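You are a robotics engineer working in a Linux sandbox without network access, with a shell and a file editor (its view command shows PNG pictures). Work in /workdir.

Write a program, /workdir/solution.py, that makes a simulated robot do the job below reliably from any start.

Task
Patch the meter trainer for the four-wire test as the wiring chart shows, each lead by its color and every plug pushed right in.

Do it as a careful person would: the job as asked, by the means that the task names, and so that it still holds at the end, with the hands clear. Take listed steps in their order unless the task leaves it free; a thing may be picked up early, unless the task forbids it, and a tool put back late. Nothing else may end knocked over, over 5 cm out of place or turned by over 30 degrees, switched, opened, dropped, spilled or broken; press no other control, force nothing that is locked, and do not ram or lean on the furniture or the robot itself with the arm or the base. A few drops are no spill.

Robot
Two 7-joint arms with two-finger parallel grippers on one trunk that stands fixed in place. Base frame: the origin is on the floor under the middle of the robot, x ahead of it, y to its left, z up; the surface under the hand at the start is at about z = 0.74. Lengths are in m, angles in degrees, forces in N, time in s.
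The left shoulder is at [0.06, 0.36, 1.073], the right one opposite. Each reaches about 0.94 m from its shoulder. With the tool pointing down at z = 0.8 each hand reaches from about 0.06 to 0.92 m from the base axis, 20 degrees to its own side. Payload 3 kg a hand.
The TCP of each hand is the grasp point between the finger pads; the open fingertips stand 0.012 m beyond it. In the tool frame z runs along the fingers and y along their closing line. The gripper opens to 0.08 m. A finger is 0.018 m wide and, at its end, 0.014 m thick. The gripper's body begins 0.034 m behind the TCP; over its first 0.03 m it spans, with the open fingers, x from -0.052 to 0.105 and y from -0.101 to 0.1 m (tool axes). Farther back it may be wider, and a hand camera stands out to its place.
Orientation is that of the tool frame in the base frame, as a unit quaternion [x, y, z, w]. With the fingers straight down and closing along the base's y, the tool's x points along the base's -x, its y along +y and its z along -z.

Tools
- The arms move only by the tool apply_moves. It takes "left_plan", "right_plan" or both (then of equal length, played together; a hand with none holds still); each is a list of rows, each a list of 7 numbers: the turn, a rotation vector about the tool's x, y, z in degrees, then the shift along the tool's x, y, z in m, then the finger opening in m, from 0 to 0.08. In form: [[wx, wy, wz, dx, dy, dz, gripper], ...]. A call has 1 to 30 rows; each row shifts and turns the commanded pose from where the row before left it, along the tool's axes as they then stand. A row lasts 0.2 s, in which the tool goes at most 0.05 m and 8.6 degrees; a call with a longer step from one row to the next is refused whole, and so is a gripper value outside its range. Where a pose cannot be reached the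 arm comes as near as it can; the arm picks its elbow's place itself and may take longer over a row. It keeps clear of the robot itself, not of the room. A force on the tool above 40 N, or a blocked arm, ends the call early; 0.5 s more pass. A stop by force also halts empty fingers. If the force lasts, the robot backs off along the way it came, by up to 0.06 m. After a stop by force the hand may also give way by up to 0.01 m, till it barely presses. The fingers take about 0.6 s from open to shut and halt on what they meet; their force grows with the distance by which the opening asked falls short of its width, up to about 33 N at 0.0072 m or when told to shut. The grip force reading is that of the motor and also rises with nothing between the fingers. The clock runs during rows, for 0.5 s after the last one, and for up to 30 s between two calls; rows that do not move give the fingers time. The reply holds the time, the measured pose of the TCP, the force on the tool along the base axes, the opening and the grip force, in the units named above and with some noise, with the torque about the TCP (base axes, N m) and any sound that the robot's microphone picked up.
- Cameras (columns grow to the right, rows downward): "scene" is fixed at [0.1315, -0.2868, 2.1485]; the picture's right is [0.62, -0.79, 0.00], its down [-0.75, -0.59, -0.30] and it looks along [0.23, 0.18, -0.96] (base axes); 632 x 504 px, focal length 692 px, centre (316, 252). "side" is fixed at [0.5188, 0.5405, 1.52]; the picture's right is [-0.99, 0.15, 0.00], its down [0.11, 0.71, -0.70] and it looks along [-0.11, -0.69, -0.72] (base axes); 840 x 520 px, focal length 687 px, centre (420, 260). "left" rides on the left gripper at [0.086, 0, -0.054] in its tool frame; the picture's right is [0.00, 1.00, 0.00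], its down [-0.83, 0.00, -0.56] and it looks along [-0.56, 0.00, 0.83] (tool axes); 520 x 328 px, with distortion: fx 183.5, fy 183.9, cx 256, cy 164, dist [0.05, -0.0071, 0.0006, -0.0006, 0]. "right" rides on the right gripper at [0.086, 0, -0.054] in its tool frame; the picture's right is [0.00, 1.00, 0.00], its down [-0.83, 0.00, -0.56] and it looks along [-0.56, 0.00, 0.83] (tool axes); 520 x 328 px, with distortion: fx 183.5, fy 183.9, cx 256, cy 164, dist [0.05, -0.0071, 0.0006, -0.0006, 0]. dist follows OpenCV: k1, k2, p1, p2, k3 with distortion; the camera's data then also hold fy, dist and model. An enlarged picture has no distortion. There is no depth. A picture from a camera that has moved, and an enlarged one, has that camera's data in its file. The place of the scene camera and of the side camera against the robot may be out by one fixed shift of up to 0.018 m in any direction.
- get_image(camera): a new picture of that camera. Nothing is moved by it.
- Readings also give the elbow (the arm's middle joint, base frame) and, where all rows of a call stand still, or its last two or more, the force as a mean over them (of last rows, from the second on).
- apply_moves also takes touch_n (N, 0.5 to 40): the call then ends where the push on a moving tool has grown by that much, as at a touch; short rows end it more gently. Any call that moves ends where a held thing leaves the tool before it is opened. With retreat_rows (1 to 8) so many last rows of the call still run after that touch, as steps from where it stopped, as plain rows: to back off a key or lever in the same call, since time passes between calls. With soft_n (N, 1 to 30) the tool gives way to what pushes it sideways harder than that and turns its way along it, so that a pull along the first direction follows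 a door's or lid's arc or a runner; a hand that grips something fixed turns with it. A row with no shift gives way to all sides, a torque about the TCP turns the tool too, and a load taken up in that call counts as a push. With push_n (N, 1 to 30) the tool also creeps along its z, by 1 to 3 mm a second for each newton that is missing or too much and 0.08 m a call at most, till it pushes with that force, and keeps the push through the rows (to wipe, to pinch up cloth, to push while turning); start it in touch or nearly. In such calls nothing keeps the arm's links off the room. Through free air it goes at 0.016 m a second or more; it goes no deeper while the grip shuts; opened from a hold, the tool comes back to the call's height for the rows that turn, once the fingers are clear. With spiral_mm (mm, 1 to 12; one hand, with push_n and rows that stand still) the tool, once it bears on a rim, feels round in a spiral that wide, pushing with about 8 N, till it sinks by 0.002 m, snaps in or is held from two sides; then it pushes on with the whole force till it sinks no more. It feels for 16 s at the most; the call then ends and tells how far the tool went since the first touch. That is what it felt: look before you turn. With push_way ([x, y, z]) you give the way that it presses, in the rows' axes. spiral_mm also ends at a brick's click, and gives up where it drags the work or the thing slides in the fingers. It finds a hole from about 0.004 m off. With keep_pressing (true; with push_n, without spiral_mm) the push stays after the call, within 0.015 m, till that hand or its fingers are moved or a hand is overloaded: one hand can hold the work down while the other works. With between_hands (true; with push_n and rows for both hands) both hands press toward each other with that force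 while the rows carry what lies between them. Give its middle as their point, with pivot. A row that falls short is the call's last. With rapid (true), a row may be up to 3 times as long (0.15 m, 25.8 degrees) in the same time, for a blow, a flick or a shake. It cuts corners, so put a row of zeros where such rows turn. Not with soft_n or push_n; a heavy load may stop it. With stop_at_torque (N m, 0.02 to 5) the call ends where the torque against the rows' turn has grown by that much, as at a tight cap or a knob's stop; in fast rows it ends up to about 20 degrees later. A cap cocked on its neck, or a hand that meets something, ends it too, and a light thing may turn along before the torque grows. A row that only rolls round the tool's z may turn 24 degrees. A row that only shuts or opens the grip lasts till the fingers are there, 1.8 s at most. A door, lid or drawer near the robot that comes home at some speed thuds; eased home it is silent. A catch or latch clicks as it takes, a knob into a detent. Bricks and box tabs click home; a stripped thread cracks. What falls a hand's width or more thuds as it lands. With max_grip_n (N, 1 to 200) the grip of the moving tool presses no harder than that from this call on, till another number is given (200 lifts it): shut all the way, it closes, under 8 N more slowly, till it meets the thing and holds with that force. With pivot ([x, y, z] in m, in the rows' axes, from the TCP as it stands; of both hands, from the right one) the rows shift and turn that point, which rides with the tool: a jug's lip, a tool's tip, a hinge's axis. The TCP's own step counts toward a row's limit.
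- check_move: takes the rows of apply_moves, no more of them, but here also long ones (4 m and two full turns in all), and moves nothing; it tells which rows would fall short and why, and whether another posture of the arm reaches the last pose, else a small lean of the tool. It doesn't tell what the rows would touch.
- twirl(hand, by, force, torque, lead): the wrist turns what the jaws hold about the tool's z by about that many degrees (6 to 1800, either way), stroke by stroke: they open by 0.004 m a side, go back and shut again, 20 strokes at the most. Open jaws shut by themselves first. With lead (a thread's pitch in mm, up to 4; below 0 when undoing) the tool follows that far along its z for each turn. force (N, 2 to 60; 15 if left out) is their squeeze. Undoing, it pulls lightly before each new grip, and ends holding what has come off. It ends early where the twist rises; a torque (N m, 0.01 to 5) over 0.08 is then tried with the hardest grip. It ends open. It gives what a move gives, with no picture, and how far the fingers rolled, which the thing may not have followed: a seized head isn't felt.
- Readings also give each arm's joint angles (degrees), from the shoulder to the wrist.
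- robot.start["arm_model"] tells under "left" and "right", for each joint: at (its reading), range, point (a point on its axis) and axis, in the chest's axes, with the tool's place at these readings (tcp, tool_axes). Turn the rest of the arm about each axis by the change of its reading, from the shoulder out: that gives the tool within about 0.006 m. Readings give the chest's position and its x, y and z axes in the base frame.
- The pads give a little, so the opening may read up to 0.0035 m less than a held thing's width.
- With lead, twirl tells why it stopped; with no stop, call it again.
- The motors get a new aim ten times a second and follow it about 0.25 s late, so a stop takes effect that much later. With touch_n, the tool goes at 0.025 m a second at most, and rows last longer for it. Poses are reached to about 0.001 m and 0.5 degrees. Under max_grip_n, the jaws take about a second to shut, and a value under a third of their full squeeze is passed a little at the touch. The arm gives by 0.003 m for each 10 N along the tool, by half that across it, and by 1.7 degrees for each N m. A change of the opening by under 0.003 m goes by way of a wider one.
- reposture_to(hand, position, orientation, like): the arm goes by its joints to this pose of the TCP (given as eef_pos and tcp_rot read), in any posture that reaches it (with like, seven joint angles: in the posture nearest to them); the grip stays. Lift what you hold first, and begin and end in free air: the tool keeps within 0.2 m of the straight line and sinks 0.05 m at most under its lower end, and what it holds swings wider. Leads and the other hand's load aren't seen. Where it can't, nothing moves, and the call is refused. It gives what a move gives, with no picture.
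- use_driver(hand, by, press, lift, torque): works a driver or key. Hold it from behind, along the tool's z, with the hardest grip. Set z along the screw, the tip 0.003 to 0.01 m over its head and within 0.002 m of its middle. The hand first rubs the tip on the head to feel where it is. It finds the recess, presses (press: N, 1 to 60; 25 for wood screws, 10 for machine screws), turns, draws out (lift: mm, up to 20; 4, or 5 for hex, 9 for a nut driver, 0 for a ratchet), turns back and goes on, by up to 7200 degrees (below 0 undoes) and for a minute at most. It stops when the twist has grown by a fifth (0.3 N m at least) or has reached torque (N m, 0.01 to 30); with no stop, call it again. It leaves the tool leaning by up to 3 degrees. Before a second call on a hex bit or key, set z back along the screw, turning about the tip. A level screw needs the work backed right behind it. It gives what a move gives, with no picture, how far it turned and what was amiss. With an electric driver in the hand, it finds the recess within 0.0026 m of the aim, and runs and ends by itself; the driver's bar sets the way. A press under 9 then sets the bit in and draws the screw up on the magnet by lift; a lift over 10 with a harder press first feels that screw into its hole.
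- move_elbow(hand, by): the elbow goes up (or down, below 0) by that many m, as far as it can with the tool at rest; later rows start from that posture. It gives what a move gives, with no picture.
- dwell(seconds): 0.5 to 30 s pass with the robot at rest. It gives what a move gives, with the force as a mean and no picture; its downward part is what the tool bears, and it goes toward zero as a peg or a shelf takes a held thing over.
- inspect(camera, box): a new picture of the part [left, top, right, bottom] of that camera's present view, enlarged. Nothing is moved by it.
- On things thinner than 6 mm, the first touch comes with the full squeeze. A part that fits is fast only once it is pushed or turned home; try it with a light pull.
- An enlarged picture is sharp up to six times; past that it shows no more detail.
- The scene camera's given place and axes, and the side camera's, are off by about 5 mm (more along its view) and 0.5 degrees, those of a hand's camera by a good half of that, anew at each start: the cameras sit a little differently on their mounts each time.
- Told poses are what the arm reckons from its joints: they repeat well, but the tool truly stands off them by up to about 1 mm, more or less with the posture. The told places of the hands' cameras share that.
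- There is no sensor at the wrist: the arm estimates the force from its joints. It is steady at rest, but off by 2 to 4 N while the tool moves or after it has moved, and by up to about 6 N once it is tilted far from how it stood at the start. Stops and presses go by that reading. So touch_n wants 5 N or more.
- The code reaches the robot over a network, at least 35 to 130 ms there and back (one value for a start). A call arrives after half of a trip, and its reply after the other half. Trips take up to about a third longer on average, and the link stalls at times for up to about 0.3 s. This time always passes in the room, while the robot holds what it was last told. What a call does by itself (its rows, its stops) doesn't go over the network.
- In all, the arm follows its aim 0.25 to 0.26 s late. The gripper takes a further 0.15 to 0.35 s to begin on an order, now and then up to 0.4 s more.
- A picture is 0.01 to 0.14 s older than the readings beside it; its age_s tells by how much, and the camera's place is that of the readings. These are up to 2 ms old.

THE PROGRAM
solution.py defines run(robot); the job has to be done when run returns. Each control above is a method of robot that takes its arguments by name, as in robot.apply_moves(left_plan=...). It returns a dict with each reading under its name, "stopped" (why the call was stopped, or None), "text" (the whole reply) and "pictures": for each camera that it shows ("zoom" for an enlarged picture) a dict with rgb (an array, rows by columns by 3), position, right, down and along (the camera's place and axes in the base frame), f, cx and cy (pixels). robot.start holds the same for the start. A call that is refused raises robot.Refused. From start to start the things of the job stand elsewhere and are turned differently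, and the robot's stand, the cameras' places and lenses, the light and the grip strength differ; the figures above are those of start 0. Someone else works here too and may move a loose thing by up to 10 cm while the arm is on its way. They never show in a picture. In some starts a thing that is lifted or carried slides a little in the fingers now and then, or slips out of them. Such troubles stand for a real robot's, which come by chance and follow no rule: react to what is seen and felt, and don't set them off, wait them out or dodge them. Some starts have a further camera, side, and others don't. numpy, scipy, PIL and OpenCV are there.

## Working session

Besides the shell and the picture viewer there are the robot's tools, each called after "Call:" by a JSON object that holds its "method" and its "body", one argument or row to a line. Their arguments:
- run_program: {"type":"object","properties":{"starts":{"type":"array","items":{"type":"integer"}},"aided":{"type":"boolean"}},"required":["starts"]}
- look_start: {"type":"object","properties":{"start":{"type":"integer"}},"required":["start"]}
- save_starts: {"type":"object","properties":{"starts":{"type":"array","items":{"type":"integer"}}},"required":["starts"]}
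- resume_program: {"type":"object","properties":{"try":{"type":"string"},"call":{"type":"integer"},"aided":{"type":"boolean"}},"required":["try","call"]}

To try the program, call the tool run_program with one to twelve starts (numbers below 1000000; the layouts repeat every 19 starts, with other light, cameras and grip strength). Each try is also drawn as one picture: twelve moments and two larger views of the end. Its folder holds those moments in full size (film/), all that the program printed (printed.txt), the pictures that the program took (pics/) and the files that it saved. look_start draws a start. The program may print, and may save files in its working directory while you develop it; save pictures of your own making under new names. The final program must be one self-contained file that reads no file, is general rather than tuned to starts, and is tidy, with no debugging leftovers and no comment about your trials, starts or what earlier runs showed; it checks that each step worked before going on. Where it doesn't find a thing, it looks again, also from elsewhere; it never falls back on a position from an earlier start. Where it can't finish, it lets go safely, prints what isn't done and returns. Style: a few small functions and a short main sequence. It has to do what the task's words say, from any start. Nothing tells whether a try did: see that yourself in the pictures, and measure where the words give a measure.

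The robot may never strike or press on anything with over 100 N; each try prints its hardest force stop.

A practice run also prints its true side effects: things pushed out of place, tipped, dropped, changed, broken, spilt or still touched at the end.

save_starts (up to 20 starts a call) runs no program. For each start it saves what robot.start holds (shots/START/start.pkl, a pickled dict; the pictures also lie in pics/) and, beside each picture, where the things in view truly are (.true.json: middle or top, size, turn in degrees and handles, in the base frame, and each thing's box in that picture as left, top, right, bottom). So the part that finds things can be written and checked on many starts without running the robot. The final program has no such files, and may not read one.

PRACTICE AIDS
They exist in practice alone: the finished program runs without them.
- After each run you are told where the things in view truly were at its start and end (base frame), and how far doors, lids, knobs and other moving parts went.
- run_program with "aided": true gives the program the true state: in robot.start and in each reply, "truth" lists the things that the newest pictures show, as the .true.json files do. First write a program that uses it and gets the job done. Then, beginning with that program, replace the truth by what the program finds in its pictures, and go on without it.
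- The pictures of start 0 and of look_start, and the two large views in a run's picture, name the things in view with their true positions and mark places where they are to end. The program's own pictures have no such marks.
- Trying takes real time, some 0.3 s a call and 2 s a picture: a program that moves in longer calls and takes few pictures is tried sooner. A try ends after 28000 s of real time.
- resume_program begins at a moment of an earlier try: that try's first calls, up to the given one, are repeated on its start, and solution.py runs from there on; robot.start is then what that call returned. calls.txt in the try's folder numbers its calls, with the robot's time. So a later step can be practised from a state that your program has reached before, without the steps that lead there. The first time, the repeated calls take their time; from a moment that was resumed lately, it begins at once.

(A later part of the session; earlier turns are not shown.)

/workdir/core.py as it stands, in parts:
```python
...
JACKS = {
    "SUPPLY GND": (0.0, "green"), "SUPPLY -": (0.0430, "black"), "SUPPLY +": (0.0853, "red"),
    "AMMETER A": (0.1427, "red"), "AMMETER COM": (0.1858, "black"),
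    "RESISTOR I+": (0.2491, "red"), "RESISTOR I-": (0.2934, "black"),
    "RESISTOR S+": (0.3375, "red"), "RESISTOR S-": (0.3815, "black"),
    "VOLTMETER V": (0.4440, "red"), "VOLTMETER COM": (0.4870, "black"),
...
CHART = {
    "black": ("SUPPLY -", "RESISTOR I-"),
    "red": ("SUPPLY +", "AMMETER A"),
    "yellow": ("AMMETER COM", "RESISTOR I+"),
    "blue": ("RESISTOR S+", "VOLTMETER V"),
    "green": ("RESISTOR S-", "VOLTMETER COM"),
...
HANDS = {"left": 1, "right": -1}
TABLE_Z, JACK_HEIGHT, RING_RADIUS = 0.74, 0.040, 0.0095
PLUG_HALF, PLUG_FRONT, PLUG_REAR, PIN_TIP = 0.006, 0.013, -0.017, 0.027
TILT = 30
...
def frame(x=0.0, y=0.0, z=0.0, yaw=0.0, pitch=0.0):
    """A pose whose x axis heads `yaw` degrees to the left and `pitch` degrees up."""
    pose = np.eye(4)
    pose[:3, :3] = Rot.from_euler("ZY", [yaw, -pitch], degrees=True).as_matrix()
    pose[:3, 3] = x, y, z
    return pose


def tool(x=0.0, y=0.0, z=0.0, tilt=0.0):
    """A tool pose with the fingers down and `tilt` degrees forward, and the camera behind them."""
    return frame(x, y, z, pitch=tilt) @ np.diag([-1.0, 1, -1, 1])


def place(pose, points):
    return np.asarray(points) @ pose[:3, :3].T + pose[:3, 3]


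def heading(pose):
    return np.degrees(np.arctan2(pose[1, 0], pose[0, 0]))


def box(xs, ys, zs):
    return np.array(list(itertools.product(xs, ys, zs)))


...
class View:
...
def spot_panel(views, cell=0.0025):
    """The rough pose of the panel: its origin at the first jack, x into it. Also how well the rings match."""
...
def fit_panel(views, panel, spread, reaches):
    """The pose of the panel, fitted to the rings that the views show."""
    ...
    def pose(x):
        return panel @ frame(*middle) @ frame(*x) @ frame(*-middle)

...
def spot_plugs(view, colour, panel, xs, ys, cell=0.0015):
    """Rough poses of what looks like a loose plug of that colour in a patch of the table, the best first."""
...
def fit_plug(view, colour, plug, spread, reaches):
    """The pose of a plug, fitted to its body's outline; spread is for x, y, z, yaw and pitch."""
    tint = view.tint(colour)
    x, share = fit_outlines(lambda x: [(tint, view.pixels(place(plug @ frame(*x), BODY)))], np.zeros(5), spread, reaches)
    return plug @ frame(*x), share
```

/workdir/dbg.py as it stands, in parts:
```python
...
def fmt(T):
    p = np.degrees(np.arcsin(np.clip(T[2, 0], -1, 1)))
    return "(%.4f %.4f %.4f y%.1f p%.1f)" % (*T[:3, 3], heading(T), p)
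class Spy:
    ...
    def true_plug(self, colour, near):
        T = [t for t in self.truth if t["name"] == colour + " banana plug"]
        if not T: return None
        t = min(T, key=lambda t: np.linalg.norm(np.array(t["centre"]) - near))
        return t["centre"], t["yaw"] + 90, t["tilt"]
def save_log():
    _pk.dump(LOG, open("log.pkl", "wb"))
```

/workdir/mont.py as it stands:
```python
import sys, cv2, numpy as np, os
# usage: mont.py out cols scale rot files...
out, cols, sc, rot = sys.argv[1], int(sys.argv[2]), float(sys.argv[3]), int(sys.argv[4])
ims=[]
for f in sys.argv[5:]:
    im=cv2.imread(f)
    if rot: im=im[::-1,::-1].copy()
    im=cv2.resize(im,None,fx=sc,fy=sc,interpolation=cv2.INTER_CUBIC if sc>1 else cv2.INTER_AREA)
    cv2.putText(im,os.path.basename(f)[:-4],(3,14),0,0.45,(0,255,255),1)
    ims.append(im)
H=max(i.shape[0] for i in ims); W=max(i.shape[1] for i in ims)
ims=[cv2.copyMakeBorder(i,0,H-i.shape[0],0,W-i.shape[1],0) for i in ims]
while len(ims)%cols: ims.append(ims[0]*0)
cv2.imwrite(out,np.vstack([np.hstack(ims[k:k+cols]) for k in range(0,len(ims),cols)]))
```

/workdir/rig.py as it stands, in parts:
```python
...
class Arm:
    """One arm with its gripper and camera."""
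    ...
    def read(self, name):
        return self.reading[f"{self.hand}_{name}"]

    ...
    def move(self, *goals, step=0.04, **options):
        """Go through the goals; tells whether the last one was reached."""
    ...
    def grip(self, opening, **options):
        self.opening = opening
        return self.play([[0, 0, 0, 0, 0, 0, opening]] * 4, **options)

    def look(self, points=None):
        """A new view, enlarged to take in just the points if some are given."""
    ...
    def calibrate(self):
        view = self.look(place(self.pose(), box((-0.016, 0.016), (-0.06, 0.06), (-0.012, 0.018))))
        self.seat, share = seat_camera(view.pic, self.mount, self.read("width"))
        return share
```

```bash
cd /workdir; python3 -c "
import pickle,json,glob,numpy as np
s=pickle.load(open('shots/0/start.pkl','rb'))
print(s.keys())
print(json.dumps(s['arm_model'])[:3000])
"; cat runs/009_start0/calls.txt | head -20; ls shots/0 shots/0/pics; python3 -c "
import json
t=json.load(open('/workdir/shots/0/pics/000_scene.true.json'))
print(json.dumps(t)[:2500])"
```

```text
dict_keys(['stopped', 'text', 'time', 'left_eef_pos', 'left_tcp_rot', 'left_contact_force', 'left_ft_torque', 'left_width', 'left_grip_force', 'left_joint angles', 'left_elbow', 'right_eef_pos', 'right_tcp_rot', 'right_contact_force', 'right_ft_torque', 'right_width', 'right_grip_force', 'right_joint angles', 'right_elbow', 'chest position', 'chest axes', 'pictures', 'arm_model'])
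{"left": {"at": [33.62, -13.66, 7.36, 136.49, 2.07, 57.04, 39.66], "range": [[-164.0, 164.0], [-99.0, 99.0], [-164.0, 164.0], [6.0, 174.0], [-164.0, 164.0], [-33.0, 179.0], [-209.0, 119.0]], "point": [[0.06, 0.36, 0.0], [0.06, 0.36, 0.0], [-0.0021, 0.4013, 0.3071], [0.0582, 0.3485, 0.3264], [0.339, 0.1119, 0.1869], [0.339, 0.1119, 0.1869], [0.4068, 0.0557, 0.0799]], "axis": [[0.0, 0.0, -1.0], [0.5537, 0.8327, 0.0], [0.1967, -0.1307, -0.9717], [0.6528, 0.7569, 0.0303], [-0.6463, 0.5356, 0.5435], [0.6381, 0.77, -0.0001], [-0.0004, 0.0004, 1.0]], "slides": [false, false, false, false, false, false, false], "tcp": [0.4068, 0.0557, -0.0201], "tool_axes": [[-1.0, -0.0003, -0.0004], [-0.0003, 1.0, -0.0004], [0.0004, -0.0004, -1.0]]}, "right": {"at": [-6.36, -10.69, 0.32, 133.63, 0.06, 57.06, -6.08], "range": [[-164.0, 164.0], [-99.0, 99.0], [-164.0, 164.0], [6.0, 174.0], [-164.0, 164.0], [-33.0, 179.0], [-209.0, 119.0]], "point": [[0.06, -0.36, 0.0], [0.06, -0.36, 0.0], [0.0017, -0.3535, 0.3105], [0.0824, -0.362, 0.3258], [0.4474, -0.4008, 0.1863], [0.4474, -0.4008, 0.1863], [0.5349, -0.4102, 0.0793]], "axis": [[0.0, 0.0, 1.0], [0.1108, 0.9938, 0.0], [-0.1844, 0.0206, 0.9826], [0.1053, 0.9944, -0.001], [0.8345, -0.0889, -0.5437], [0.1059, 0.9944, -0.0001], [0.0, -0.0001, -1.0]], "slides": [false, false, false, false, false, false, false], "tcp": [0.5349, -0.4102, -0.0207], "tool_axes": [[-1.0, 0.0, 0.0], [0.0, 1.0, -0.0001], [0.0, -0.0001, -1.0]]}}
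1 1.8 s apply_moves
2 1.9 s inspect
3 2.3 s get_image
4 4.3 s apply_moves
5 4.4 s inspect
6 4.8 s get_image
7 8.0 s apply_moves
8 9.7 s apply_moves
9 9.8 s get_image
10 11.7 s apply_moves
11 11.8 s inspect
12 14.9 s apply_moves
13 16.7 s apply_moves
14 17.6 s apply_moves
15 19.4 s apply_moves
16 20.6 s apply_moves
17 22.8 s apply_moves
18 22.9 s inspect
19 24.1 s apply_moves
20 26.1 s apply_moves
shots/0:
pics
start.pkl

shots/0/pics:
000_left.json
000_left.png
000_left.true.json
000_right.json
000_right.png
000_right.true.json
000_scene.json
000_scene.png
000_scene.true.json
000_side.json
000_side.png
000_side.true.json
{"time_s": 0.0, "things": [{"name": "black patch lead", "centre": [0.296, -0.057, 0.742], "corners": [[0.218, -0.05, 0.742], [0.228, -0.096, 0.742], [0.399, -0.065, 0.746], [0.387, -0.006, 0.746]], "top_z": 0.746, "box": [241, 281, 305, 369]}, {"name": "black banana plug", "centre": [0.411, -0.001, 0.746], "size": [0.012, 0.012, 0.054], "yaw": -78.0, "tilt": 90, "foot_top_z": [0.74, 0.752], "box": [277, 259, 290, 282]}, {"name": "black banana plug", "centre": [0.424, -0.06, 0.746], "size": [0.012, 0.012, 0.054], "yaw": -78.0, "tilt": 90, "foot_top_z": [0.74, 0.752], "box": [303, 271, 316, 294]}, {"name": "red patch lead", "centre": [0.319, -0.266, 0.744], "corners": [[0.243, -0.254, 0.746], [0.252, -0.304, 0.742], [0.425, -0.28, 0.746], [0.408, -0.224, 0.746]], "top_z": 0.748, "box": [328, 337, 396, 426]}, {"name": "red banana plug", "centre": [0.432, -0.222, 0.746], "size": [0.012, 0.012, 0.054], "yaw": -86.0, "tilt": 90, "foot_top_z": [0.74, 0.752], "box": [367, 316, 383, 338]}, {"name": "red banana plug", "centre": [0.45, -0.276, 0.746], "size": [0.012, 0.012, 0.054], "yaw": -81.0, "tilt": 90, "foot_top_z": [0.74, 0.752], "box": [394, 325, 408, 349]},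 {"name": "yellow patch lead", "centre": [0.32, 0.078, 0.742], "corners": [[0.242, 0.087, 0.742], [0.251, 0.04, 0.742], [0.423, 0.067, 0.746], [0.411, 0.126, 0.746]], "top_z": 0.746, "box": [198, 234, 263, 318]}, {"name": "yellow banana plug", "centre": [0.436, 0.131, 0.746], "size": [0.012, 0.012, 0.054], "yaw": -79.0, "tilt": 90, "foot_top_z": [0.74, 0.752], "box": [236, 213, 250, 235]}, {"name": "yellow banana plug", "centre": [0.447, 0.072, 0.746], "size": [0.012, 0.012, 0.054], "yaw": -79.0, "tilt": 90, "foot_top_z": [0.74, 0.752], "box": [261, 225, 275, 247]}, {"name": "blue patch lead", "centre": [0.422, -0.488, 0.742], "corners": [[0.344, -0.5, 0.742], [0.365, -0.543, 0.742], [0.524, -0.47, 0.746], [0.497, -0.416, 0.746]], "top_z": 0.746, "box": [471, 362, 502, 406]}, {"name": "blue banana plug", "centre": [0.519, -0.405, 0.746], "size": [0.012, 0.012, 0.054], "yaw": -63.0, "tilt": 90, "foot_top_z": [0.74, 0.752], "box": [469, 337, 477, 363]}, {"name": "blue banana plug", "centre": [0.546, -0.459, 0.746], "size": [0.012, 0.012, 0.054], "yaw": -63.0, "tilt": 90, "foot_top_z": [0.74, 0.752], "box": [499, 360, 506, 369]}, {"name": "green patch lead", "centre": [0.369, -0.176, 0.744], "corners": [[0.292, -0.178, 0.742], [0.309, -0.226, 0.743], [0.471, -0.171, 0.746], [0.455, -0.116, 0.746]], "top_z": 0.
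```

```bash
cd /workdir; cat > main.py <<'EOF'


# ---------------------------------------------------------------- the job

GRIP = tool(-0.007, 0, 0.010, TILT)
ORDER = ["red", "blue", "green", "yellow", "black"]


def up(pose, dz):
    return frame(z=dz) @ pose


def park(arm):
    arm.move(up(arm.aim, max(0, 0.92 - arm.aim[2, 3])), tool(0.4, 0.52 * arm.side, 1.0, 10))


def take_over(arms, arm):
    for other in arms:
        if other is not arm and other.aim[1, 3] * other.side < 0.5:
            park(other)
    return arm


def survey(arms, panel, colour, y):
    arm = take_over(arms, arms[0] if y > 0.02 else arms[1])
    s = (np.linalg.inv(panel) @ [panel[0, 3], y, 0, 1])[1]
    arm.move(panel @ tool(-0.125, s, 0.15, -10))
    return [p for score, p in spot_plugs(arm.look(), colour, panel, (-0.35, -0.015), (s - 0.35, s + 0.35)) if score > 0.85]


def pick(arm, panel, colour, plug):
    arm.opening = 0.026
    arm.move(frame(*plug[:3, 3], heading(panel)) @ tool(0.035, 0, 0.135))
    view = arm.look(place(plug, box((-0.06, 0.06), (-0.06, 0.06), (0,))))
    plug, q = fit_plug(view, colour, plug, [.005, .005, .001, 10, 2], (12, 8, 4, 3, 3))
    print("plug", colour, fmt(plug), round(q, 2), arm.robot.true_plug(colour, plug[:3, 3]))
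    local = np.linalg.inv(panel) @ plug
    limit = np.degrees(np.arcsin(np.clip((-local[0, 3] - 0.01) / 0.1, 0, 0.8)))
    yaw = np.clip(heading(local), -limit, limit)
    arm.opening = 0.026 + 0.04 * abs(np.sin(np.radians(yaw - heading(local))))
    grasp = frame(*plug[:2, 3], panel[2, 3] - JACK_HEIGHT + PLUG_HALF, heading(panel) + yaw) @ GRIP
    if not arm.move(up(grasp, 0.11), up(grasp, 0.01)):
        print("NOT REACHED")
    arm.move(up(grasp, -0.004), step=0.003, touch_n=5)
    arm.move(up(arm.pose(), 0.0015))
    arm.grip(0.0)
    if not 0.009 < arm.read("width") < 0.013:
        arm.grip(0.026)
        arm.move(up(arm.aim, 0.12))
        return False
    return arm.move(up(arm.aim, 0.06), step=0.015)


def insert(arm, panel, colour, name):
    jack = panel @ frame(0, -JACKS[name][0])
    aim = jack @ frame(-PIN_TIP - 0.02, 0, -0.016) @ GRIP
    arm.move(jack @ frame(-0.08, 0, 0.025) @ GRIP, up(aim, 0.03), aim, step=0.025)
    view = arm.look(place(jack, box((0,), (-0.08, 0.08), (-0.05, 0.02))))
    tcp = view.told @ arm.mount
    held, q = fit_plug(view, colour, tcp @ np.linalg.inv(GRIP), [.001, .0005, .003, 1, 4], (12, 5, 3))
    near, qq = fit_panel([view], panel, [.002, .002, .002, 0.3], (8, 4, 2))
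    print("held", fmt(held), round(q, 2), arm.robot.true_plug(colour, held[:3, 3]), "panel", fmt(near), round(qq, 2))
    jack = near @ frame(0, -JACKS[name][0])
    hold = np.linalg.inv(held) @ tcp
    arm.move(jack @ frame(-PIN_TIP - 0.005) @ hold, step=0.02)
    arm.move(jack @ frame(-PLUG_FRONT + 0.008) @ hold, step=0.002, touch_n=22)
    print("depth", round(1000 * ((np.linalg.inv(jack) @ arm.pose() @ np.linalg.inv(hold))[0, 3] + PIN_TIP), 1))
    arm.grip(0.022)
    arm.move(arm.aim @ frame(z=-0.04), jack @ tool(-0.06, 0, 0.10, 10))
    arm.look(place(jack, box((-0.05, 0), (-0.05, 0.05), (-0.01, 0.02))))
    print("true", arm.robot.true_plug(colour, jack[:3, 3]))


def run(robot):
    robot = Spy(robot)
    arms = [Arm(robot, hand) for hand in HANDS]
    views = []
    for arm in arms:
        arm.move(tool(0.40, 0.22 * arm.side, 0.97, 25))
        arm.calibrate()
        views.append(arm.look())
    panel, score = spot_panel(views)
    panel, share = fit_panel(views, panel, [.01, .01, .005, 2], (3, 2))
    print("panel", fmt(panel))
    guess = {"yellow": 0.02, "black": 0.15, "green": 0.26, "red": 0.37, "blue": 0.55}
    try:
        for colour in ORDER:
            names = list(CHART[colour])
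            y = panel[1, 3] - guess[colour]
            for attempt in range(4):
                if not names:
                    break
                print("-----", colour, names)
                plugs = survey(arms, panel, colour, y)
                print([fmt(p) for p in plugs])
                if not plugs:
                    continue
                jy = {n: panel[1, 3] - JACKS[n][0] for n in names}
                if len(plugs) >= 2 and len(names) == 2:
                    plug, name = min(((plugs[i], n) for i in (0, 1) for n in names), key=lambda c: abs(c[0][1, 3] - jy[c[1]]))
                else:
                    plug, name = plugs[0], names[0]
                arm = take_over(arms, arms[0] if plug[1, 3] + jy[name] > 0.0 else arms[1])
                if pick(arm, panel, colour, plug):
                    insert(arm, panel, colour, name)
                    names.remove(name)
        for arm in arms:
            park(arm)
    finally:
        save_log()
EOF
cat > build.sh <<'EOF'
#!/bin/bash
cd /workdir; cat core.py rig.py dbg.py main.py > solution.py; python3 -c "import solution"
EOF
chmod +x build.sh; ./build.sh
```

```text
(no output)
```

Call:
{"method": "run_program", "body": {
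  "starts": [0],
  "aided": true
}}

```text
start 0: the program ran to its end; ended at 278 s after 173 calls; force stops 1, the hardest at 40 N; side effects: none; picture: runs/010_start0/film.png
truly, at the start (base frame, m): black patch lead middle [0.296, -0.057, 0.742]; black banana plug middle [0.411, -0.001, 0.746], turned -78.0 degrees; black banana plug middle [0.424, -0.06, 0.746], turned -78.0 degrees; red patch lead middle [0.319, -0.266, 0.744]; red banana plug middle [0.432, -0.222, 0.746], turned -86.0 degrees; red banana plug middle [0.45, -0.276, 0.746], turned -81.0 degrees; yellow patch lead middle [0.32, 0.078, 0.742]; yellow banana plug middle [0.436, 0.131, 0.746], turned -79.0 degrees; yellow banana plug middle [0.447, 0.072, 0.746], turned -79.0 degrees; blue patch lead middle [0.422, -0.488, 0.742]; blue banana plug middle [0.519, -0.405, 0.746], turned -63.0 degrees; blue banana plug middle [0.546, -0.459, 0.746], turned -63.0 degrees; green patch lead middle [0.369, -0.176, 0.744]; green banana plug middle [0.479, -0.108, 0.746], turned -70.0 degrees; green banana plug middle [0.495, -0.165, 0.746], turned -77.0 degrees; wiring chart middle [0.85, -0.182, 0.921], turned -103.0 degrees
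truly, at the end (base frame, m): black patch lead middle [0.434, -0.028, 0.758]; black banana plug middle [0.552, 0.078, 0.78], turned -90.0 degrees; black banana plug middle [0.522, -0.178, 0.751], turned -129.0 degrees; red patch lead middle [0.487, -0.068, 0.767]; red banana plug middle [0.552, -0.021, 0.78], turned -90.0 degrees; red banana plug middle [0.552, 0.036, 0.78], turned -89.0 degrees; yellow patch lead middle [0.438, -0.104, 0.759]; yellow banana plug middle [0.552, -0.127, 0.78], turned -90.0 degrees; yellow banana plug middle [0.552, -0.064, 0.78], turned -90.0 degrees; blue patch lead middle [0.443, -0.276, 0.759]; blue banana plug middle [0.552, -0.321, 0.78], turned -90.0 degrees; blue banana plug middle [0.552, -0.215, 0.78], turned -90.0 degrees; green patch lead middle [0.491, -0.21, 0.764]; green banana plug middle [0.553, -0.086, 0.746], turned 155.0 degrees; green banana plug middle [0.546, -0.363, 0.779], turned 88.0 degrees; feeder deck middle [0.63, 0.595, 0.759], turned -90.0 degrees
0.3095 0.2151 0.7451 y179.9 p0.0)', '(0.5330 0.2148 0.7451 y-0.1 p-0.0)']
   #158 apply r [0.4608, -0.0577, 0.88] F[0.6, -0.7, -1.4] w0.0262 J[12, 12, 24, 137, -9, 33, 43]  stops so far: 1, the hardest at 40 N
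plug black (0.4291 -0.0582 0.7452 y-29.9 p-0.6) 0.75 ([0.429, -0.059, 0.746], -27.0, 90)
   #160 apply r [0.4206, -0.055, 0.765] F[-1.1, -1.2, -2.1] w0.0262 J[106, 46, -48, 143, 20, 7, 77]  stops so far: 1, the hardest at 40 N
   #161 apply r [0.4208, -0.0557, 0.7552] F[-0.4, -0.8, -1.0] w0.0262 J[104, 46, -46, 142, 20, 6, 77] {'touch_n': 5} stops so far: 1, the hardest at 40 N | stopped in row 5 (right hand): the force on the tool changed by as much as was asked; the commanded pose now lies on the row's line, as far along as the tool got
   #162 apply r [0.4209, -0.055, 0.7567] F[-0.7, -0.4, -2.4] w0.0262 J[104, 46, -46, 142, 20, 6, 77]  stops so far: 1, the hardest at 40 N
   #163 apply r [0.4209, -0.055, 0.7567] F[-0.8, -0.6, -2.7] w0.0111 J[104, 46, -46, 142, 20, 6, 77]  stops so far: 1, the hardest at 40 N
   #164 apply r [0.4203, -0.0549, 0.8159] F[-0.2, -0.4, -2.7] w0.0111 J[114, 40, -59, 146, 17, 13, 75]  stops so far: 1, the hardest at 40 N
   #165 apply r [0.5117, -0.1691, 0.773] F[1.1, -0.6, -0.9] w0.0111 J[66, 39, -38, 148, -9, -26, 49]  stops so far: 1, the hardest at 40 N
held (0.5216 -0.1684 0.7609 y0.2 p-4.2) 0.31 ([0.521, -0.169, 0.763], 1.0, 91) panel (0.5665 0.1229 0.7795 y-0.0 p0.0) 0.35
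   #167 apply r [0.5229, -0.1697, 0.7901] F[-0.1, 0.5, -2.5] w0.0111 J[69, 40, -41, 149, -6, -28, 47]  stops so far: 1, the hardest at 40 N
   #168 apply r [0.5291, -0.1694, 0.7904] F[-2.6, -0.3, -1.2] w0.0111 J[68, 40, -41, 148, -7, -27, 47] {'touch_n': 22} stops so far: 1, the hardest at 40 N | stopped in row 9 (right hand): the force on the tool changed by as much as was asked; the commanded pose now lies on the row's line, as far along as the tool got
depth 0.2
   #169 apply r [0.5297, -0.1701, 0.7901] F[0.6, 0.2, -2.2] w0.0223 J[68, 40, -41, 148, -6, -28, 47]  stops so far: 1, the hardest at 40 N
   #170 apply r [0.506, -0.171, 0.8785] F[1.0, 0.0, -0.7] w0.0223 J[50, 8, -26, 147, -3, 16, 28]  stops so far: 1, the hardest at 40 N
true ([0.522, -0.178, 0.751], -39.0, 69)
   #172 apply l [0.3997, 0.5192, 0.9972] F[2.6, 0.7, 1.1] w0.0223 J[23, -44, -53, 160, -42, 48, 4]  stops so far: 1, the hardest at 40 N
   #173 apply r [0.3945, -0.5211, 0.9966] F[0.9, -0.9, -2.0] w0.0223 J[16, -41, -48, 161, -36, 45, -1]  stops so far: 1, the hardest at 40 N
```

```bash
cd /workdir; cat > pr.sh <<'EOF'
#!/bin/bash
# pr.sh [dir]: compact print
d=${1:-$(ls -dt /workdir/runs/* | head -1)}
sed 's/stops so far: [0-9]*, the hardest at [0-9]* N//; s/stopped in row \([0-9]*\).*changed by as much.*/TOUCH\1/' $d/printed.txt | cut -c1-${2:-200}
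EOF
./pr.sh | grep -v "^   #" ; ./pr.sh | grep -i "stopped\|heard"
```

```text
panel (0.5664 0.1238 0.7791 y-0.1 p0.0)
----- red ['SUPPLY +', 'AMMETER A']
['(0.4485 -0.2751 0.7451 y9.9 p0.0)', '(0.4291 -0.2241 0.7451 y-0.1 p-0.0)']
plug red (0.4328 -0.2224 0.7451 y2.5 p-0.0) 0.81 ([0.432, -0.222, 0.746], 4.0, 90)
held (0.5190 -0.0191 0.7621 y-0.2 p-1.5) 0.77 ([0.519, -0.019, 0.763], 0.0, 90) panel (0.5660 0.1211 0.7794 y-0.0 p0.0) 0.72
depth 13.7
true ([0.552, -0.021, 0.78], 1.0, 91)
----- red ['SUPPLY +']
['(0.4530 -0.2721 0.7451 y-40.1 p-0.0)']
plug red (0.4536 -0.2718 0.7450 y-39.8 p-0.9) 0.81 ([0.453, -0.272, 0.746], -39.0, 90)
held (0.5198 0.0382 0.7627 y0.0 p-1.1) 0.75 ([0.52, 0.038, 0.763], 1.0, 90) panel (0.5673 0.1210 0.7798 y-0.2 p0.0) 0.59
depth 11.8
true ([0.552, 0.036, 0.78], 0.0, 91)
----- blue ['RESISTOR S+', 'VOLTMETER V']
['(0.5159 -0.4057 0.7451 y29.9 p0.0)', '(0.5398 -0.4597 0.7451 y29.9 p0.0)']
plug blue (0.5194 -0.4051 0.7451 y28.3 p-0.3) 0.9 ([0.519, -0.405, 0.746], 27.0, 90)
held (0.5207 -0.3203 0.7622 y-0.2 p2.2) 0.75 ([0.521, -0.32, 0.763], 0.0, 94) panel (0.5668 0.1230 0.7795 y-0.2 p0.0) 0.74
depth 13.6
true ([0.552, -0.321, 0.779], 0.0, 91)
----- blue ['RESISTOR S+']
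['(0.5398 -0.4582 0.7451 y-0.1 p-0.0)']
plug blue (0.5425 -0.4566 0.7451 y0.4 p-0.0) 0.42 ([0.546, -0.457, 0.746], 5.0, 90)
held (0.5207 -0.2126 0.7621 y-0.5 p-2.3) 0.52 ([0.524, -0.213, 0.762], 0.0, 90) panel (0.5661 0.1227 0.7793 y-0.1 p0.0) 0.53
depth 10.6
true ([0.552, -0.215, 0.78], 0.0, 91)
----- green ['RESISTOR S-', 'VOLTMETER COM']
['(0.4832 -0.0781 0.7451 y-0.1 p-0.0)', '(0.4847 -0.1111 0.7451 y-30.1 p-0.0)']
plug green (0.4862 -0.1125 0.7452 y-30.2 p0.1) 0.62 ([0.486, -0.113, 0.747], 238.0, 87)
held (0.5202 -0.2571 0.7626 y-0.2 p-2.5) 0.65 ([0.52, -0.257, 0.763], -43.0, 89) panel (0.5649 0.1230 0.7794 y0.2 p0.0) 0.54
depth 0.0
true ([0.508, -0.279, 0.75], 133.0, 78)
----- green ['VOLTMETER COM']
['(0.5115 -0.2806 0.7451 y-50.1 p-0.0)', '(0.5372 -0.0932 0.7451 y19.9 p0.0)']
plug green (0.5091 -0.2792 0.7451 y-53.8 p0.2) 0.9 ([0.508, -0.279, 0.75], 133.0, 78)
held (0.5205 -0.3611 0.7830 y-0.7 p-2.8) 0.19 ([0.52, -0.361, 0.785], 179.0, 78) panel (0.5645 0.1229 0.7800 y-0.0 p0.0) 0.25
depth 11.0
true ([0.546, -0.363, 0.779], 178.0, 91)
----- yellow ['AMMETER COM', 'RESISTOR I+']
['(0.4474 0.0719 0.7451 y9.9 p0.0)', '(0.4355 0.1304 0.7451 y9.9 p0.0)']
plug yellow (0.4484 0.0717 0.7450 y11.0 p-0.1) 0.88 ([0.447, 0.072, 0.746], 11.0, 90)
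held (0.5208 -0.0616 0.7630 y0.3 p-2.9) 0.58 ([0.519, -0.061, 0.762], 0.0, 90) panel (0.5667 0.1219 0.7805 y-0.0 p0.0) 0.67
depth 13.3
true ([0.552, -0.064, 0.78], 0.0, 91)
----- yellow ['RESISTOR I+']
['(0.4399 0.1289 0.7451 y39.9 p0.0)']
plug yellow (0.4414 0.1291 0.7451 y41.5 p0.3) 0.75 ([0.439, 0.13, 0.746], 44.0, 90)
held (0.5202 -0.1258 0.7627 y-0.4 p0.3) 0.58 ([0.517, -0.125, 0.762], 0.0, 91) panel (0.5671 0.1218 0.7806 y-0.1 p0.0) 0.58
depth 15.2
true ([0.552, -0.127, 0.78], 0.0, 91)
----- black ['SUPPLY -', 'RESISTOR I-']
['(0.4098 -0.0010 0.7451 y9.9 p0.0)', '(0.4232 -0.0580 0.7451 y9.9 p0.0)', '(0.3155 0.2166 0.7451 y179.9 p0.0)', '(0.5390 0.2163 0.7451 y-0.1 p-0.0)']
plug black (0.4121 -0.0014 0.7450 y9.9 p0.0) 0.77 ([0.411, -0.001, 0.746], 12.0, 90)
held (0.5201 0.0799 0.7626 y-0.0 p-0.6) 0.46 ([0.519, 0.08, 0.762], 0.0, 90) panel (0.5682 0.1206 0.7804 y-0.2 p0.0) 0.5
depth 11.6
true ([0.552, 0.078, 0.78], 0.0, 91)
----- black ['RESISTOR I-']
['(0.4277 -0.0581 0.7451 y-30.1 p-0.0)', '(0.3095 0.2151 0.7451 y179.9 p0.0)', '(0.5330 0.2148 0.7451 y-0.1 p-0.0)']
plug black (0.4291 -0.0582 0.7452 y-29.9 p-0.6) 0.75 ([0.429, -0.059, 0.746], -27.0, 90)
held (0.5216 -0.1684 0.7609 y0.2 p-4.2) 0.31 ([0.521, -0.169, 0.763], 1.0, 91) panel (0.5665 0.1229 0.7795 y-0.0 p0.0) 0.35
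depth 0.2
true ([0.522, -0.178, 0.751], -39.0, 69)
   #20 apply r [0.545, -0.021, 0.7897] F[-19.0, -6.0, 1.8] w0.0111 J[-30, 72, 69, 123, -118, 66, 103] {'touch_n': 22} heard: snap
   #36 apply r [0.5434, 0.0359, 0.7899] F[-19.1, -5.8, 0.5] w0.0111 J[-25, 84, 75, 117, -122, 77, 100] {'touch_n': 22} heard: snap
   #52 apply r [0.544, -0.3209, 0.7899] F[-1.4, -0.7, -1.3] w0.0111 J[-85, 81, 71, 144, -128, 59, 70] {'touch_n': 22} heard: snap | TOUCH14
   #68 apply r [0.5402, -0.2149, 0.7881] F[-2.3, -2.4, 2.6] w0.0111 J[-68, 81, 71, 142, -134, 66, 87] {'touch_n': 22} heard: snap | TOUCH14
   #93 apply r [0.5036, -0.2764, 0.7554] F[-0.7, -1.0, -1.3] w0.043 J[71, 48, -52, 151, -24, -23, 87] {'touch_n': 5}  | stopped in row 5 (right hand): the force on the tool passed its limit at 40 N (t
   #117 apply l [0.5454, -0.0642, 0.7899] F[-1.5, 1.7, 2.1] w0.0111 J[75, 45, -35, 117, -28, 4, 81] {'touch_n': 22} heard: snap |  | TOUCH14
   #133 apply l [0.5476, -0.1273, 0.7904] F[-17.1, 9.7, 4.7] w0.0111 J[83, 53, -37, 106, 12, 13, 51] {'touch_n': 22} heard: snap | 
   #151 apply l [0.5449, 0.0779, 0.79] F[-1.1, 3.1, 4.3] w0.0113 J[70, 39, -35, 137, -2, -12, 47] {'touch_n': 22} heard: snap |  | TOUCH14
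```

View /workdir/runs/010_start0/film.png

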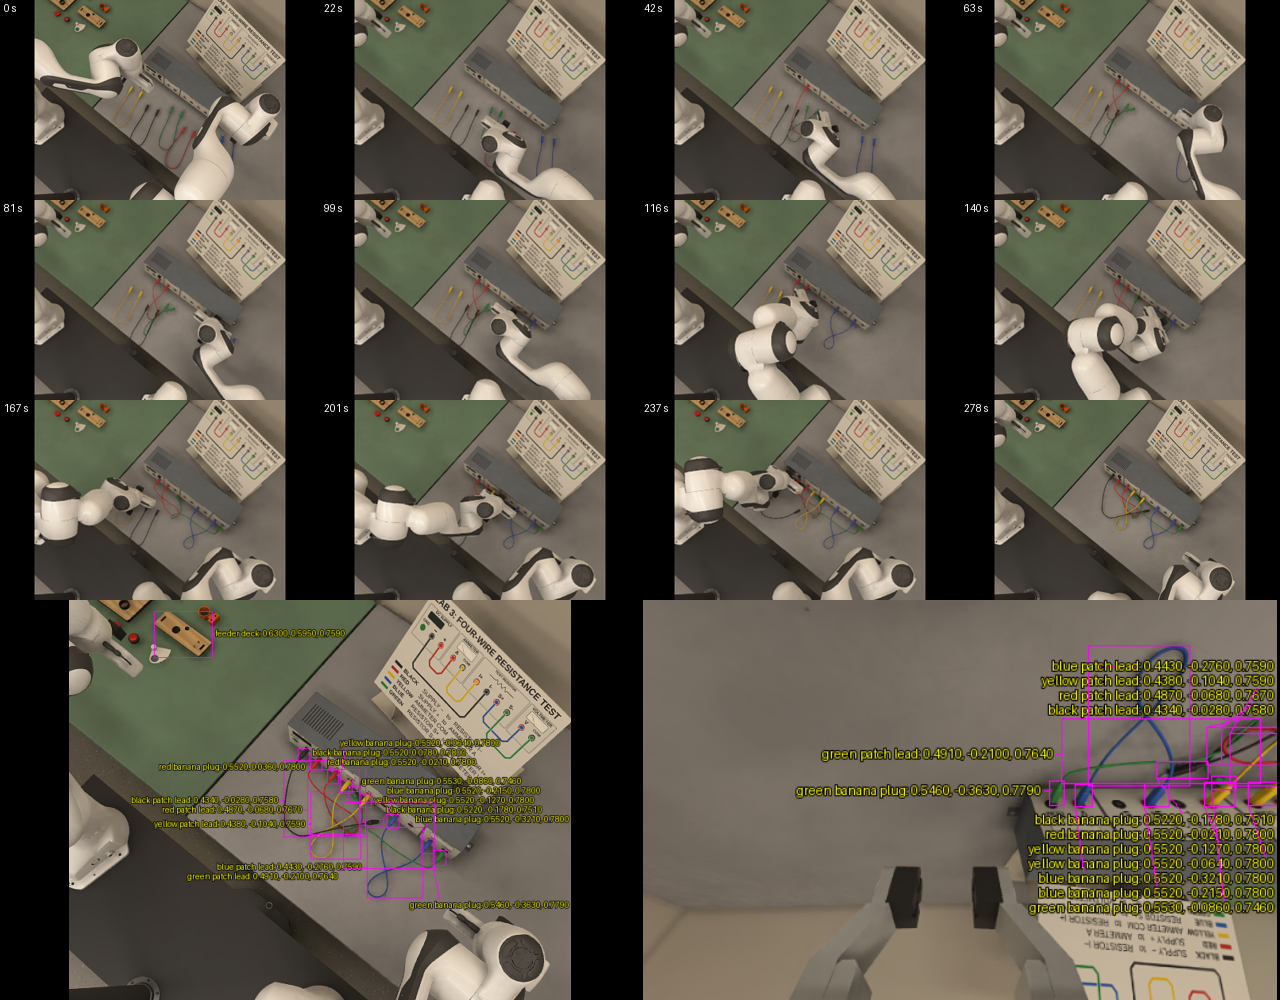

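```bash
cd /workdir; ls -la --time-style=full-iso runs/010_start0/ runs/010_start0/pics | awk '{print $7,$9}' | sed -n '1,20p;100,130p'; cd runs/010_start0/pics; ls *_right.png *_left.png; python3 /workdir/mont.py /workdir/tmp/m.png 3 1 1 $(ls *_right.png *_left.png | sed -n '5,13p')
```

```text
 
 
12:07:00.410820987 .
11:59:15.114801362 ..
00:00:00.000000000 calls.txt
12:07:00.338820984 film
00:00:00.000000000 film.png
12:06:46.390820396 log.pkl
12:06:43.238398853 pics
12:06:46.372492135 printed.txt
11:59:15.120535145 solution.py
 
 
 
12:06:43.238398853 .
12:07:00.410820987 ..
00:00:00.000000000 000_left.json
00:00:00.000000000 000_left.png
00:00:00.000000000 000_right.json
00:00:00.000000000 000_right.png
00:00:00.000000000 169_zoom.png
00:00:00.000000000 177_zoom.json
00:00:00.000000000 177_zoom.png
00:00:00.000000000 183_zoom.json
00:00:00.000000000 183_zoom.png
00:00:00.000000000 187_right.json
00:00:00.000000000 187_right.png
00:00:00.000000000 189_zoom.json
00:00:00.000000000 189_zoom.png
00:00:00.000000000 197_zoom.json
00:00:00.000000000 197_zoom.png
00:00:00.000000000 202_zoom.json
00:00:00.000000000 202_zoom.png
000_left.png
000_right.png
003_left.png
006_right.png
010_right.png
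030_right.png
049_right.png
069_right.png
089_right.png
108_right.png
128_left.png
146_left.png
166_right.png
187_right.png
```

View /workdir/tmp/m.png

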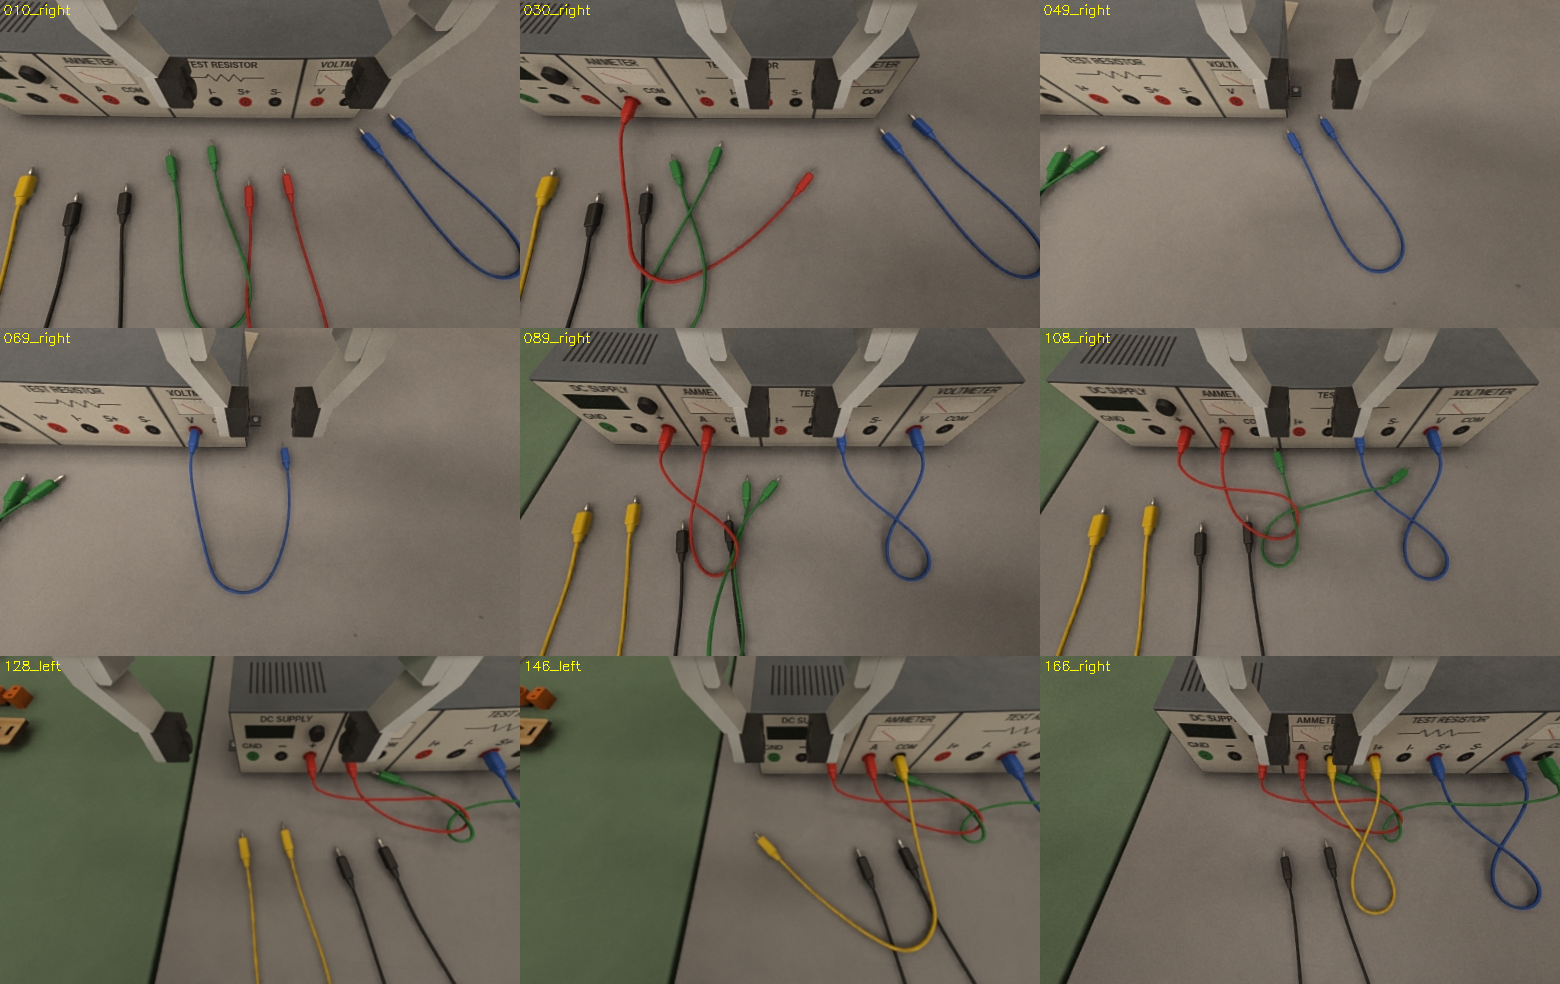

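```bash
cd /workdir; python3 -c "import mujoco" 2>&1 | tail -1; python3 - <<'EOF'
import json,glob,numpy as np
for n in range(19):
    T={}
    for f in glob.glob(f'shots/{n}/pics/*.true.json'):
        for t in json.load(open(f))['things']:
            T[(t['name'],tuple(t['centre']))]=t
    chart=[t for t in T.values() if 'chart' in t['name']]
    s=f"{n:2d} chart {chart[0]['centre'][:2] if chart else None} "
    for c in 'yellow black green red blue'.split():
        P=sorted([t for t in T.values() if t['name']==c+' banana plug'],key=lambda t:-t['centre'][1])
        L=[t for t in T.values() if t['name']==c+' patch lead']
        s+=f"| {c[0:2]} "+' '.join(f"({p['centre'][0]*100:.0f},{p['centre'][1]*100:.0f},{(p['yaw']+270)%360-180:.0f})" for p in P)+(f" z{L[0]['top_z']*1000-740:.0f}" if L else '')
    print(s)
EOF
```

```text
 0 chart [0.85, -0.182] | ye (44,13,11) (45,7,11) z6| bl (41,-0,12) (42,-6,12) z6| gr (48,-11,20) (50,-16,13) z7| re (43,-22,4) (45,-28,9) z8| bl (52,-40,27) (55,-46,27) z6
 1 chart [0.905, -0.049] | ye (56,16,-37) (52,12,-37) z6| bl (56,5,8) (57,-1,8) z6| gr (50,-5,-3) (50,-11,-4) z7| re (53,-18,-36) (49,-23,-36) z6| bl (56,-26,-5) (56,-32,-5) z6
 2 chart None | ye (54,17,27) (56,12,27) z6| bl (60,-0,5) (61,-6,5) z6| gr (56,-10,2) (56,-16,2) z6| re (57,-21,23) (59,-27,23) z7| bl (58,-36,-38) (55,-40,-43) z6
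 3 chart [0.943, -0.165] | ye (52,20,4) (52,14,4) z6| bl (56,6,17) (57,0,16) z6| gr (57,-5,6) (57,-11,3) z6| re (56,-15,6) (56,-21,6) z6| bl (51,-26,6) (51,-32,6) z6
 4 chart None | ye (66,17,-29) (63,12,-29) z6| bl (66,6,6) (67,-0,6) z6| gr (66,-4,1) (66,-10,1) z6| re (63,-14,7) (63,-20,7) z7| bl (67,-27,-33) (63,-32,-33) z6
 5 chart None | ye (50,16,28) (53,11,28) z6| bl (54,3,24) (56,-3,24) z6| gr (62,-8,4) (62,-14,4) z6| re (51,-19,19) (53,-25,19) z6| bl (60,-40,-26) (57,-46,-26) z6
 6 chart [0.829, -0.075] | ye (49,24,-3) (49,18,-3) z6| bl (44,6,24) (46,0,30) z6| gr (47,-8,-1) (47,-14,-8) z6| re (47,-19,26) (48,-25,23) z6| bl (49,-32,0) (49,-38,-2) z6
 7 chart None | ye (69,33,1) (69,27,1) z6| bl (70,18,-7) (69,12,-7) z6| gr (69,2,-14) (68,-4,-14) z6| re (65,-9,19) (67,-15,19) z6| bl (60,-19,31) (63,-24,31) z6
 8 chart [0.952, 0.077] | ye (55,28,-33) (52,23,-33) z6| bl (54,15,1) (54,9,1) z6| gr (59,5,-2) (56,-1,6) z6| re (50,1,2) (50,-5,3) z6| bl (53,-16,25) (55,-22,25) z6
 9 chart None | ye (66,20,-28) (64,15,-28) z6| bl (65,9,0) (65,3,0) z6| gr (64,6,0) (64,-0,-1) z6| re (61,-6,-18) (58,-12,-24) z6| bl (67,-19,0) (67,-25,0) z6
10 chart None | ye (66,14,-33) (62,9,-33) z6| bl (60,3,29) (62,-3,28) z6| gr (60,-8,15) (62,-13,16) z6| re (63,-25,18) (65,-31,18) z6| bl (64,-39,33) (68,-44,33) z6
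11 chart [0.955, -0.068] | ye (58,29,19) (60,24,19) z6| bl (58,14,-10) (56,8,-5) z6| gr (64,10,-4) (65,4,1) z6| re (64,-7,34) (68,-12,34) z6| bl (57,-21,27) (60,-26,27) z6
12 chart [0.841, -0.019] | ye (45,23,-8) (45,17,-8) z6| bl (42,7,16) (44,1,14) z7| gr (50,-6,-14) (49,-11,-15) z6| re (45,-19,-19) (44,-24,-19) z6| bl (47,-29,-24) (44,-34,-24) z6
13 chart [0.912, -0.104] | ye (56,18,-16) (54,12,-16) z6| bl (53,4,4) (54,-2,4) z6| gr (50,-8,0) (50,-14,0) z6| re (51,-19,13) (52,-25,13) z6| bl (53,-32,4) (53,-38,4) z6
14 chart None | ye (66,23,-2) (66,17,-2) z6| bl (65,10,-20) (63,4,-20) z6| gr (70,3,17) (71,-3,17) z6| re (60,-9,26) (63,-14,26) z6| bl (70,-23,5) (70,-29,5) z6
15 chart None | ye (58,27,-19) (56,22,-19) z6| bl (55,12,-31) (52,7,-31) z6| gr (54,1,12) (56,-5,12) z6| re (57,-9,14) (58,-15,8) z6| bl (49,-23,-26) (48,-28,-27) z7
16 chart None | ye (57,19,27) (60,13,30) z6| bl (53,7,-18) (51,1,-19) z8| gr (59,1,-11) (58,-5,-16) z6| re (54,-18,15) (56,-24,15) z6| bl (61,-32,11) (62,-38,11) z6
17 chart [0.897, -0.076] | ye (47,23,-14) (46,17,-15) z6| bl (56,15,-29) (53,9,-29) z6| gr (52,0,-33) (49,-5,-33) z6| re (48,-10,20) (50,-16,20) z6| bl (56,-21,8) (57,-27,8) z6
18 chart None | ye (63,32,-26) (60,27,-26) z6| bl (61,21,19) (63,15,19) z6| gr (65,4,9) (64,-2,-5) z6| re (63,-6,1) (63,-10,7) z6| bl (66,-14,-4) (65,-21,-3) z7
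```

```bash
cd /workdir; python3 - <<'EOF'
import pickle,numpy as np,cv2,sys
sys.path.insert(0,'.')
from core import *
ims=[]
for n in range(10):
    d=pickle.load(open(f'runs/007_start{n}/survey.pkl','rb'))
    if n==0: print(type(d), d.keys() if isinstance(d,dict) else len(d))
EOF
ls runs/007_start3/pics; ./pr.sh runs/010_start0 170 | sed -n '8,32p'
```

```text
<class 'dict'> dict_keys(['left', 'right', 'left2', 'right2'])
000_left.json
000_left.png
000_right.json
000_right.png
000_scene.json
000_scene.png
000_side.json
000_side.png
003_left.json
003_left.png
004_zoom.json
004_zoom.png
005_right.json
005_right.png
007_zoom.json
007_zoom.png
009_zoom.json
009_zoom.png
011_zoom.json
011_zoom.png
   #10 apply r [0.4635, -0.2239, 0.8805] F[-1.3, -0.4, -0.3] w0.026 J[0, 0, 19, 152, 0, 28, 19]  
plug red (0.4328 -0.2224 0.7451 y2.5 p-0.0) 0.81 ([0.432, -0.222, 0.746], 4.0, 90)
   #12 apply r [0.4257, -0.2222, 0.7646] F[1.3, 0.1, -1.9] w0.026 J[-61, 50, 62, 155, -137, 48, 114]  
   #13 apply r [0.4253, -0.2223, 0.7551] F[-0.1, -0.2, -1.4] w0.026 J[-64, 58, 62, 155, -139, 53, 109] {'touch_n': 5} TOUCH5
   #14 apply r [0.4254, -0.222, 0.7562] F[0.7, -0.3, -2.2] w0.026 J[-65, 59, 63, 155, -139, 54, 108]  
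   #15 apply r [0.4254, -0.2221, 0.7562] F[0.4, -0.8, -1.7] w0.0113 J[-65, 59, 63, 155, -139, 54, 108]  
   #16 apply r [0.4254, -0.2229, 0.8168] F[0.4, 0.1, -2.2] w0.0113 J[-76, 57, 76, 160, -128, 54, 100]  
   #17 apply r [0.5117, -0.0188, 0.7726] F[0.4, 0.8, -2.1] w0.0111 J[-30, 73, 69, 127, -120, 68, 107]  
held (0.5190 -0.0191 0.7621 y-0.2 p-1.5) 0.77 ([0.519, -0.019, 0.763], 0.0, 90) panel (0.5660 0.1211 0.7794 y-0.0 p0.0) 0.72
   #19 apply r [0.526, -0.0221, 0.7885] F[0.2, -0.7, -1.5] w0.0111 J[-31, 71, 70, 126, -120, 68, 106]  
   #20 apply r [0.545, -0.021, 0.7897] F[-19.0, -6.0, 1.8] w0.0111 J[-30, 72, 69, 123, -118, 66, 103] {'touch_n': 22} heard: snap
depth 13.7
   #21 apply r [0.545, -0.021, 0.7898] F[0.0, 1.6, -1.7] w0.0223 J[-30, 71, 69, 123, -118, 66, 103]  
   #22 apply r [0.5126, -0.0234, 0.8774] F[-0.9, -1.1, -1.5] w0.0223 J[-37, 70, 83, 124, -88, 73, 87]  
true ([0.552, -0.021, 0.78], 1.0, 91)
----- red ['SUPPLY +']
   #24 apply r [0.4397, -0.2441, 0.929] F[-0.6, -1.0, -1.9] w0.0223 J[-78, 74, 98, 143, -65, 86, 64]  
['(0.4530 -0.2721 0.7451 y-40.1 p-0.0)']
   #26 apply r [0.4869, -0.2709, 0.8805] F[-0.4, 0.0, -0.4] w0.0262 J[-80, 75, 90, 143, -81, 78, 62]  
plug red (0.4536 -0.2718 0.7450 y-39.8 p-0.9) 0.81 ([0.453, -0.272, 0.746], -39.0, 90)
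   #28 apply r [0.4473, -0.2662, 0.7648] F[-0.3, -1.0, -0.8] w0.0262 J[-77, 95, 70, 156, -137, 102, 119]  
   #29 apply r [0.4479, -0.2658, 0.7551] F[-1.7, -1.1, -1.5] w0.0262 J[-76, 95, 68, 155, -138, 101, 119] {'touch_n': 5} TOUCH5
   #30 apply r [0.4471, -0.2663, 0.7565] F[-1.1, -0.6, -2.2] w0.0262 J[-77, 95, 68, 155, -138, 101, 119]  
   #31 apply r [0.4471, -0.2662, 0.7566] F[-1.1, 0.2, -1.9] w0.0111 J[-77, 95, 68, 155, -138, 101, 119]  
   #32 apply r [0.4469, -0.2665, 0.8166] F[-0.8, -0.1, -1.5] w0.0111 J[-77, 92, 79, 158, -127, 103, 119]  
```

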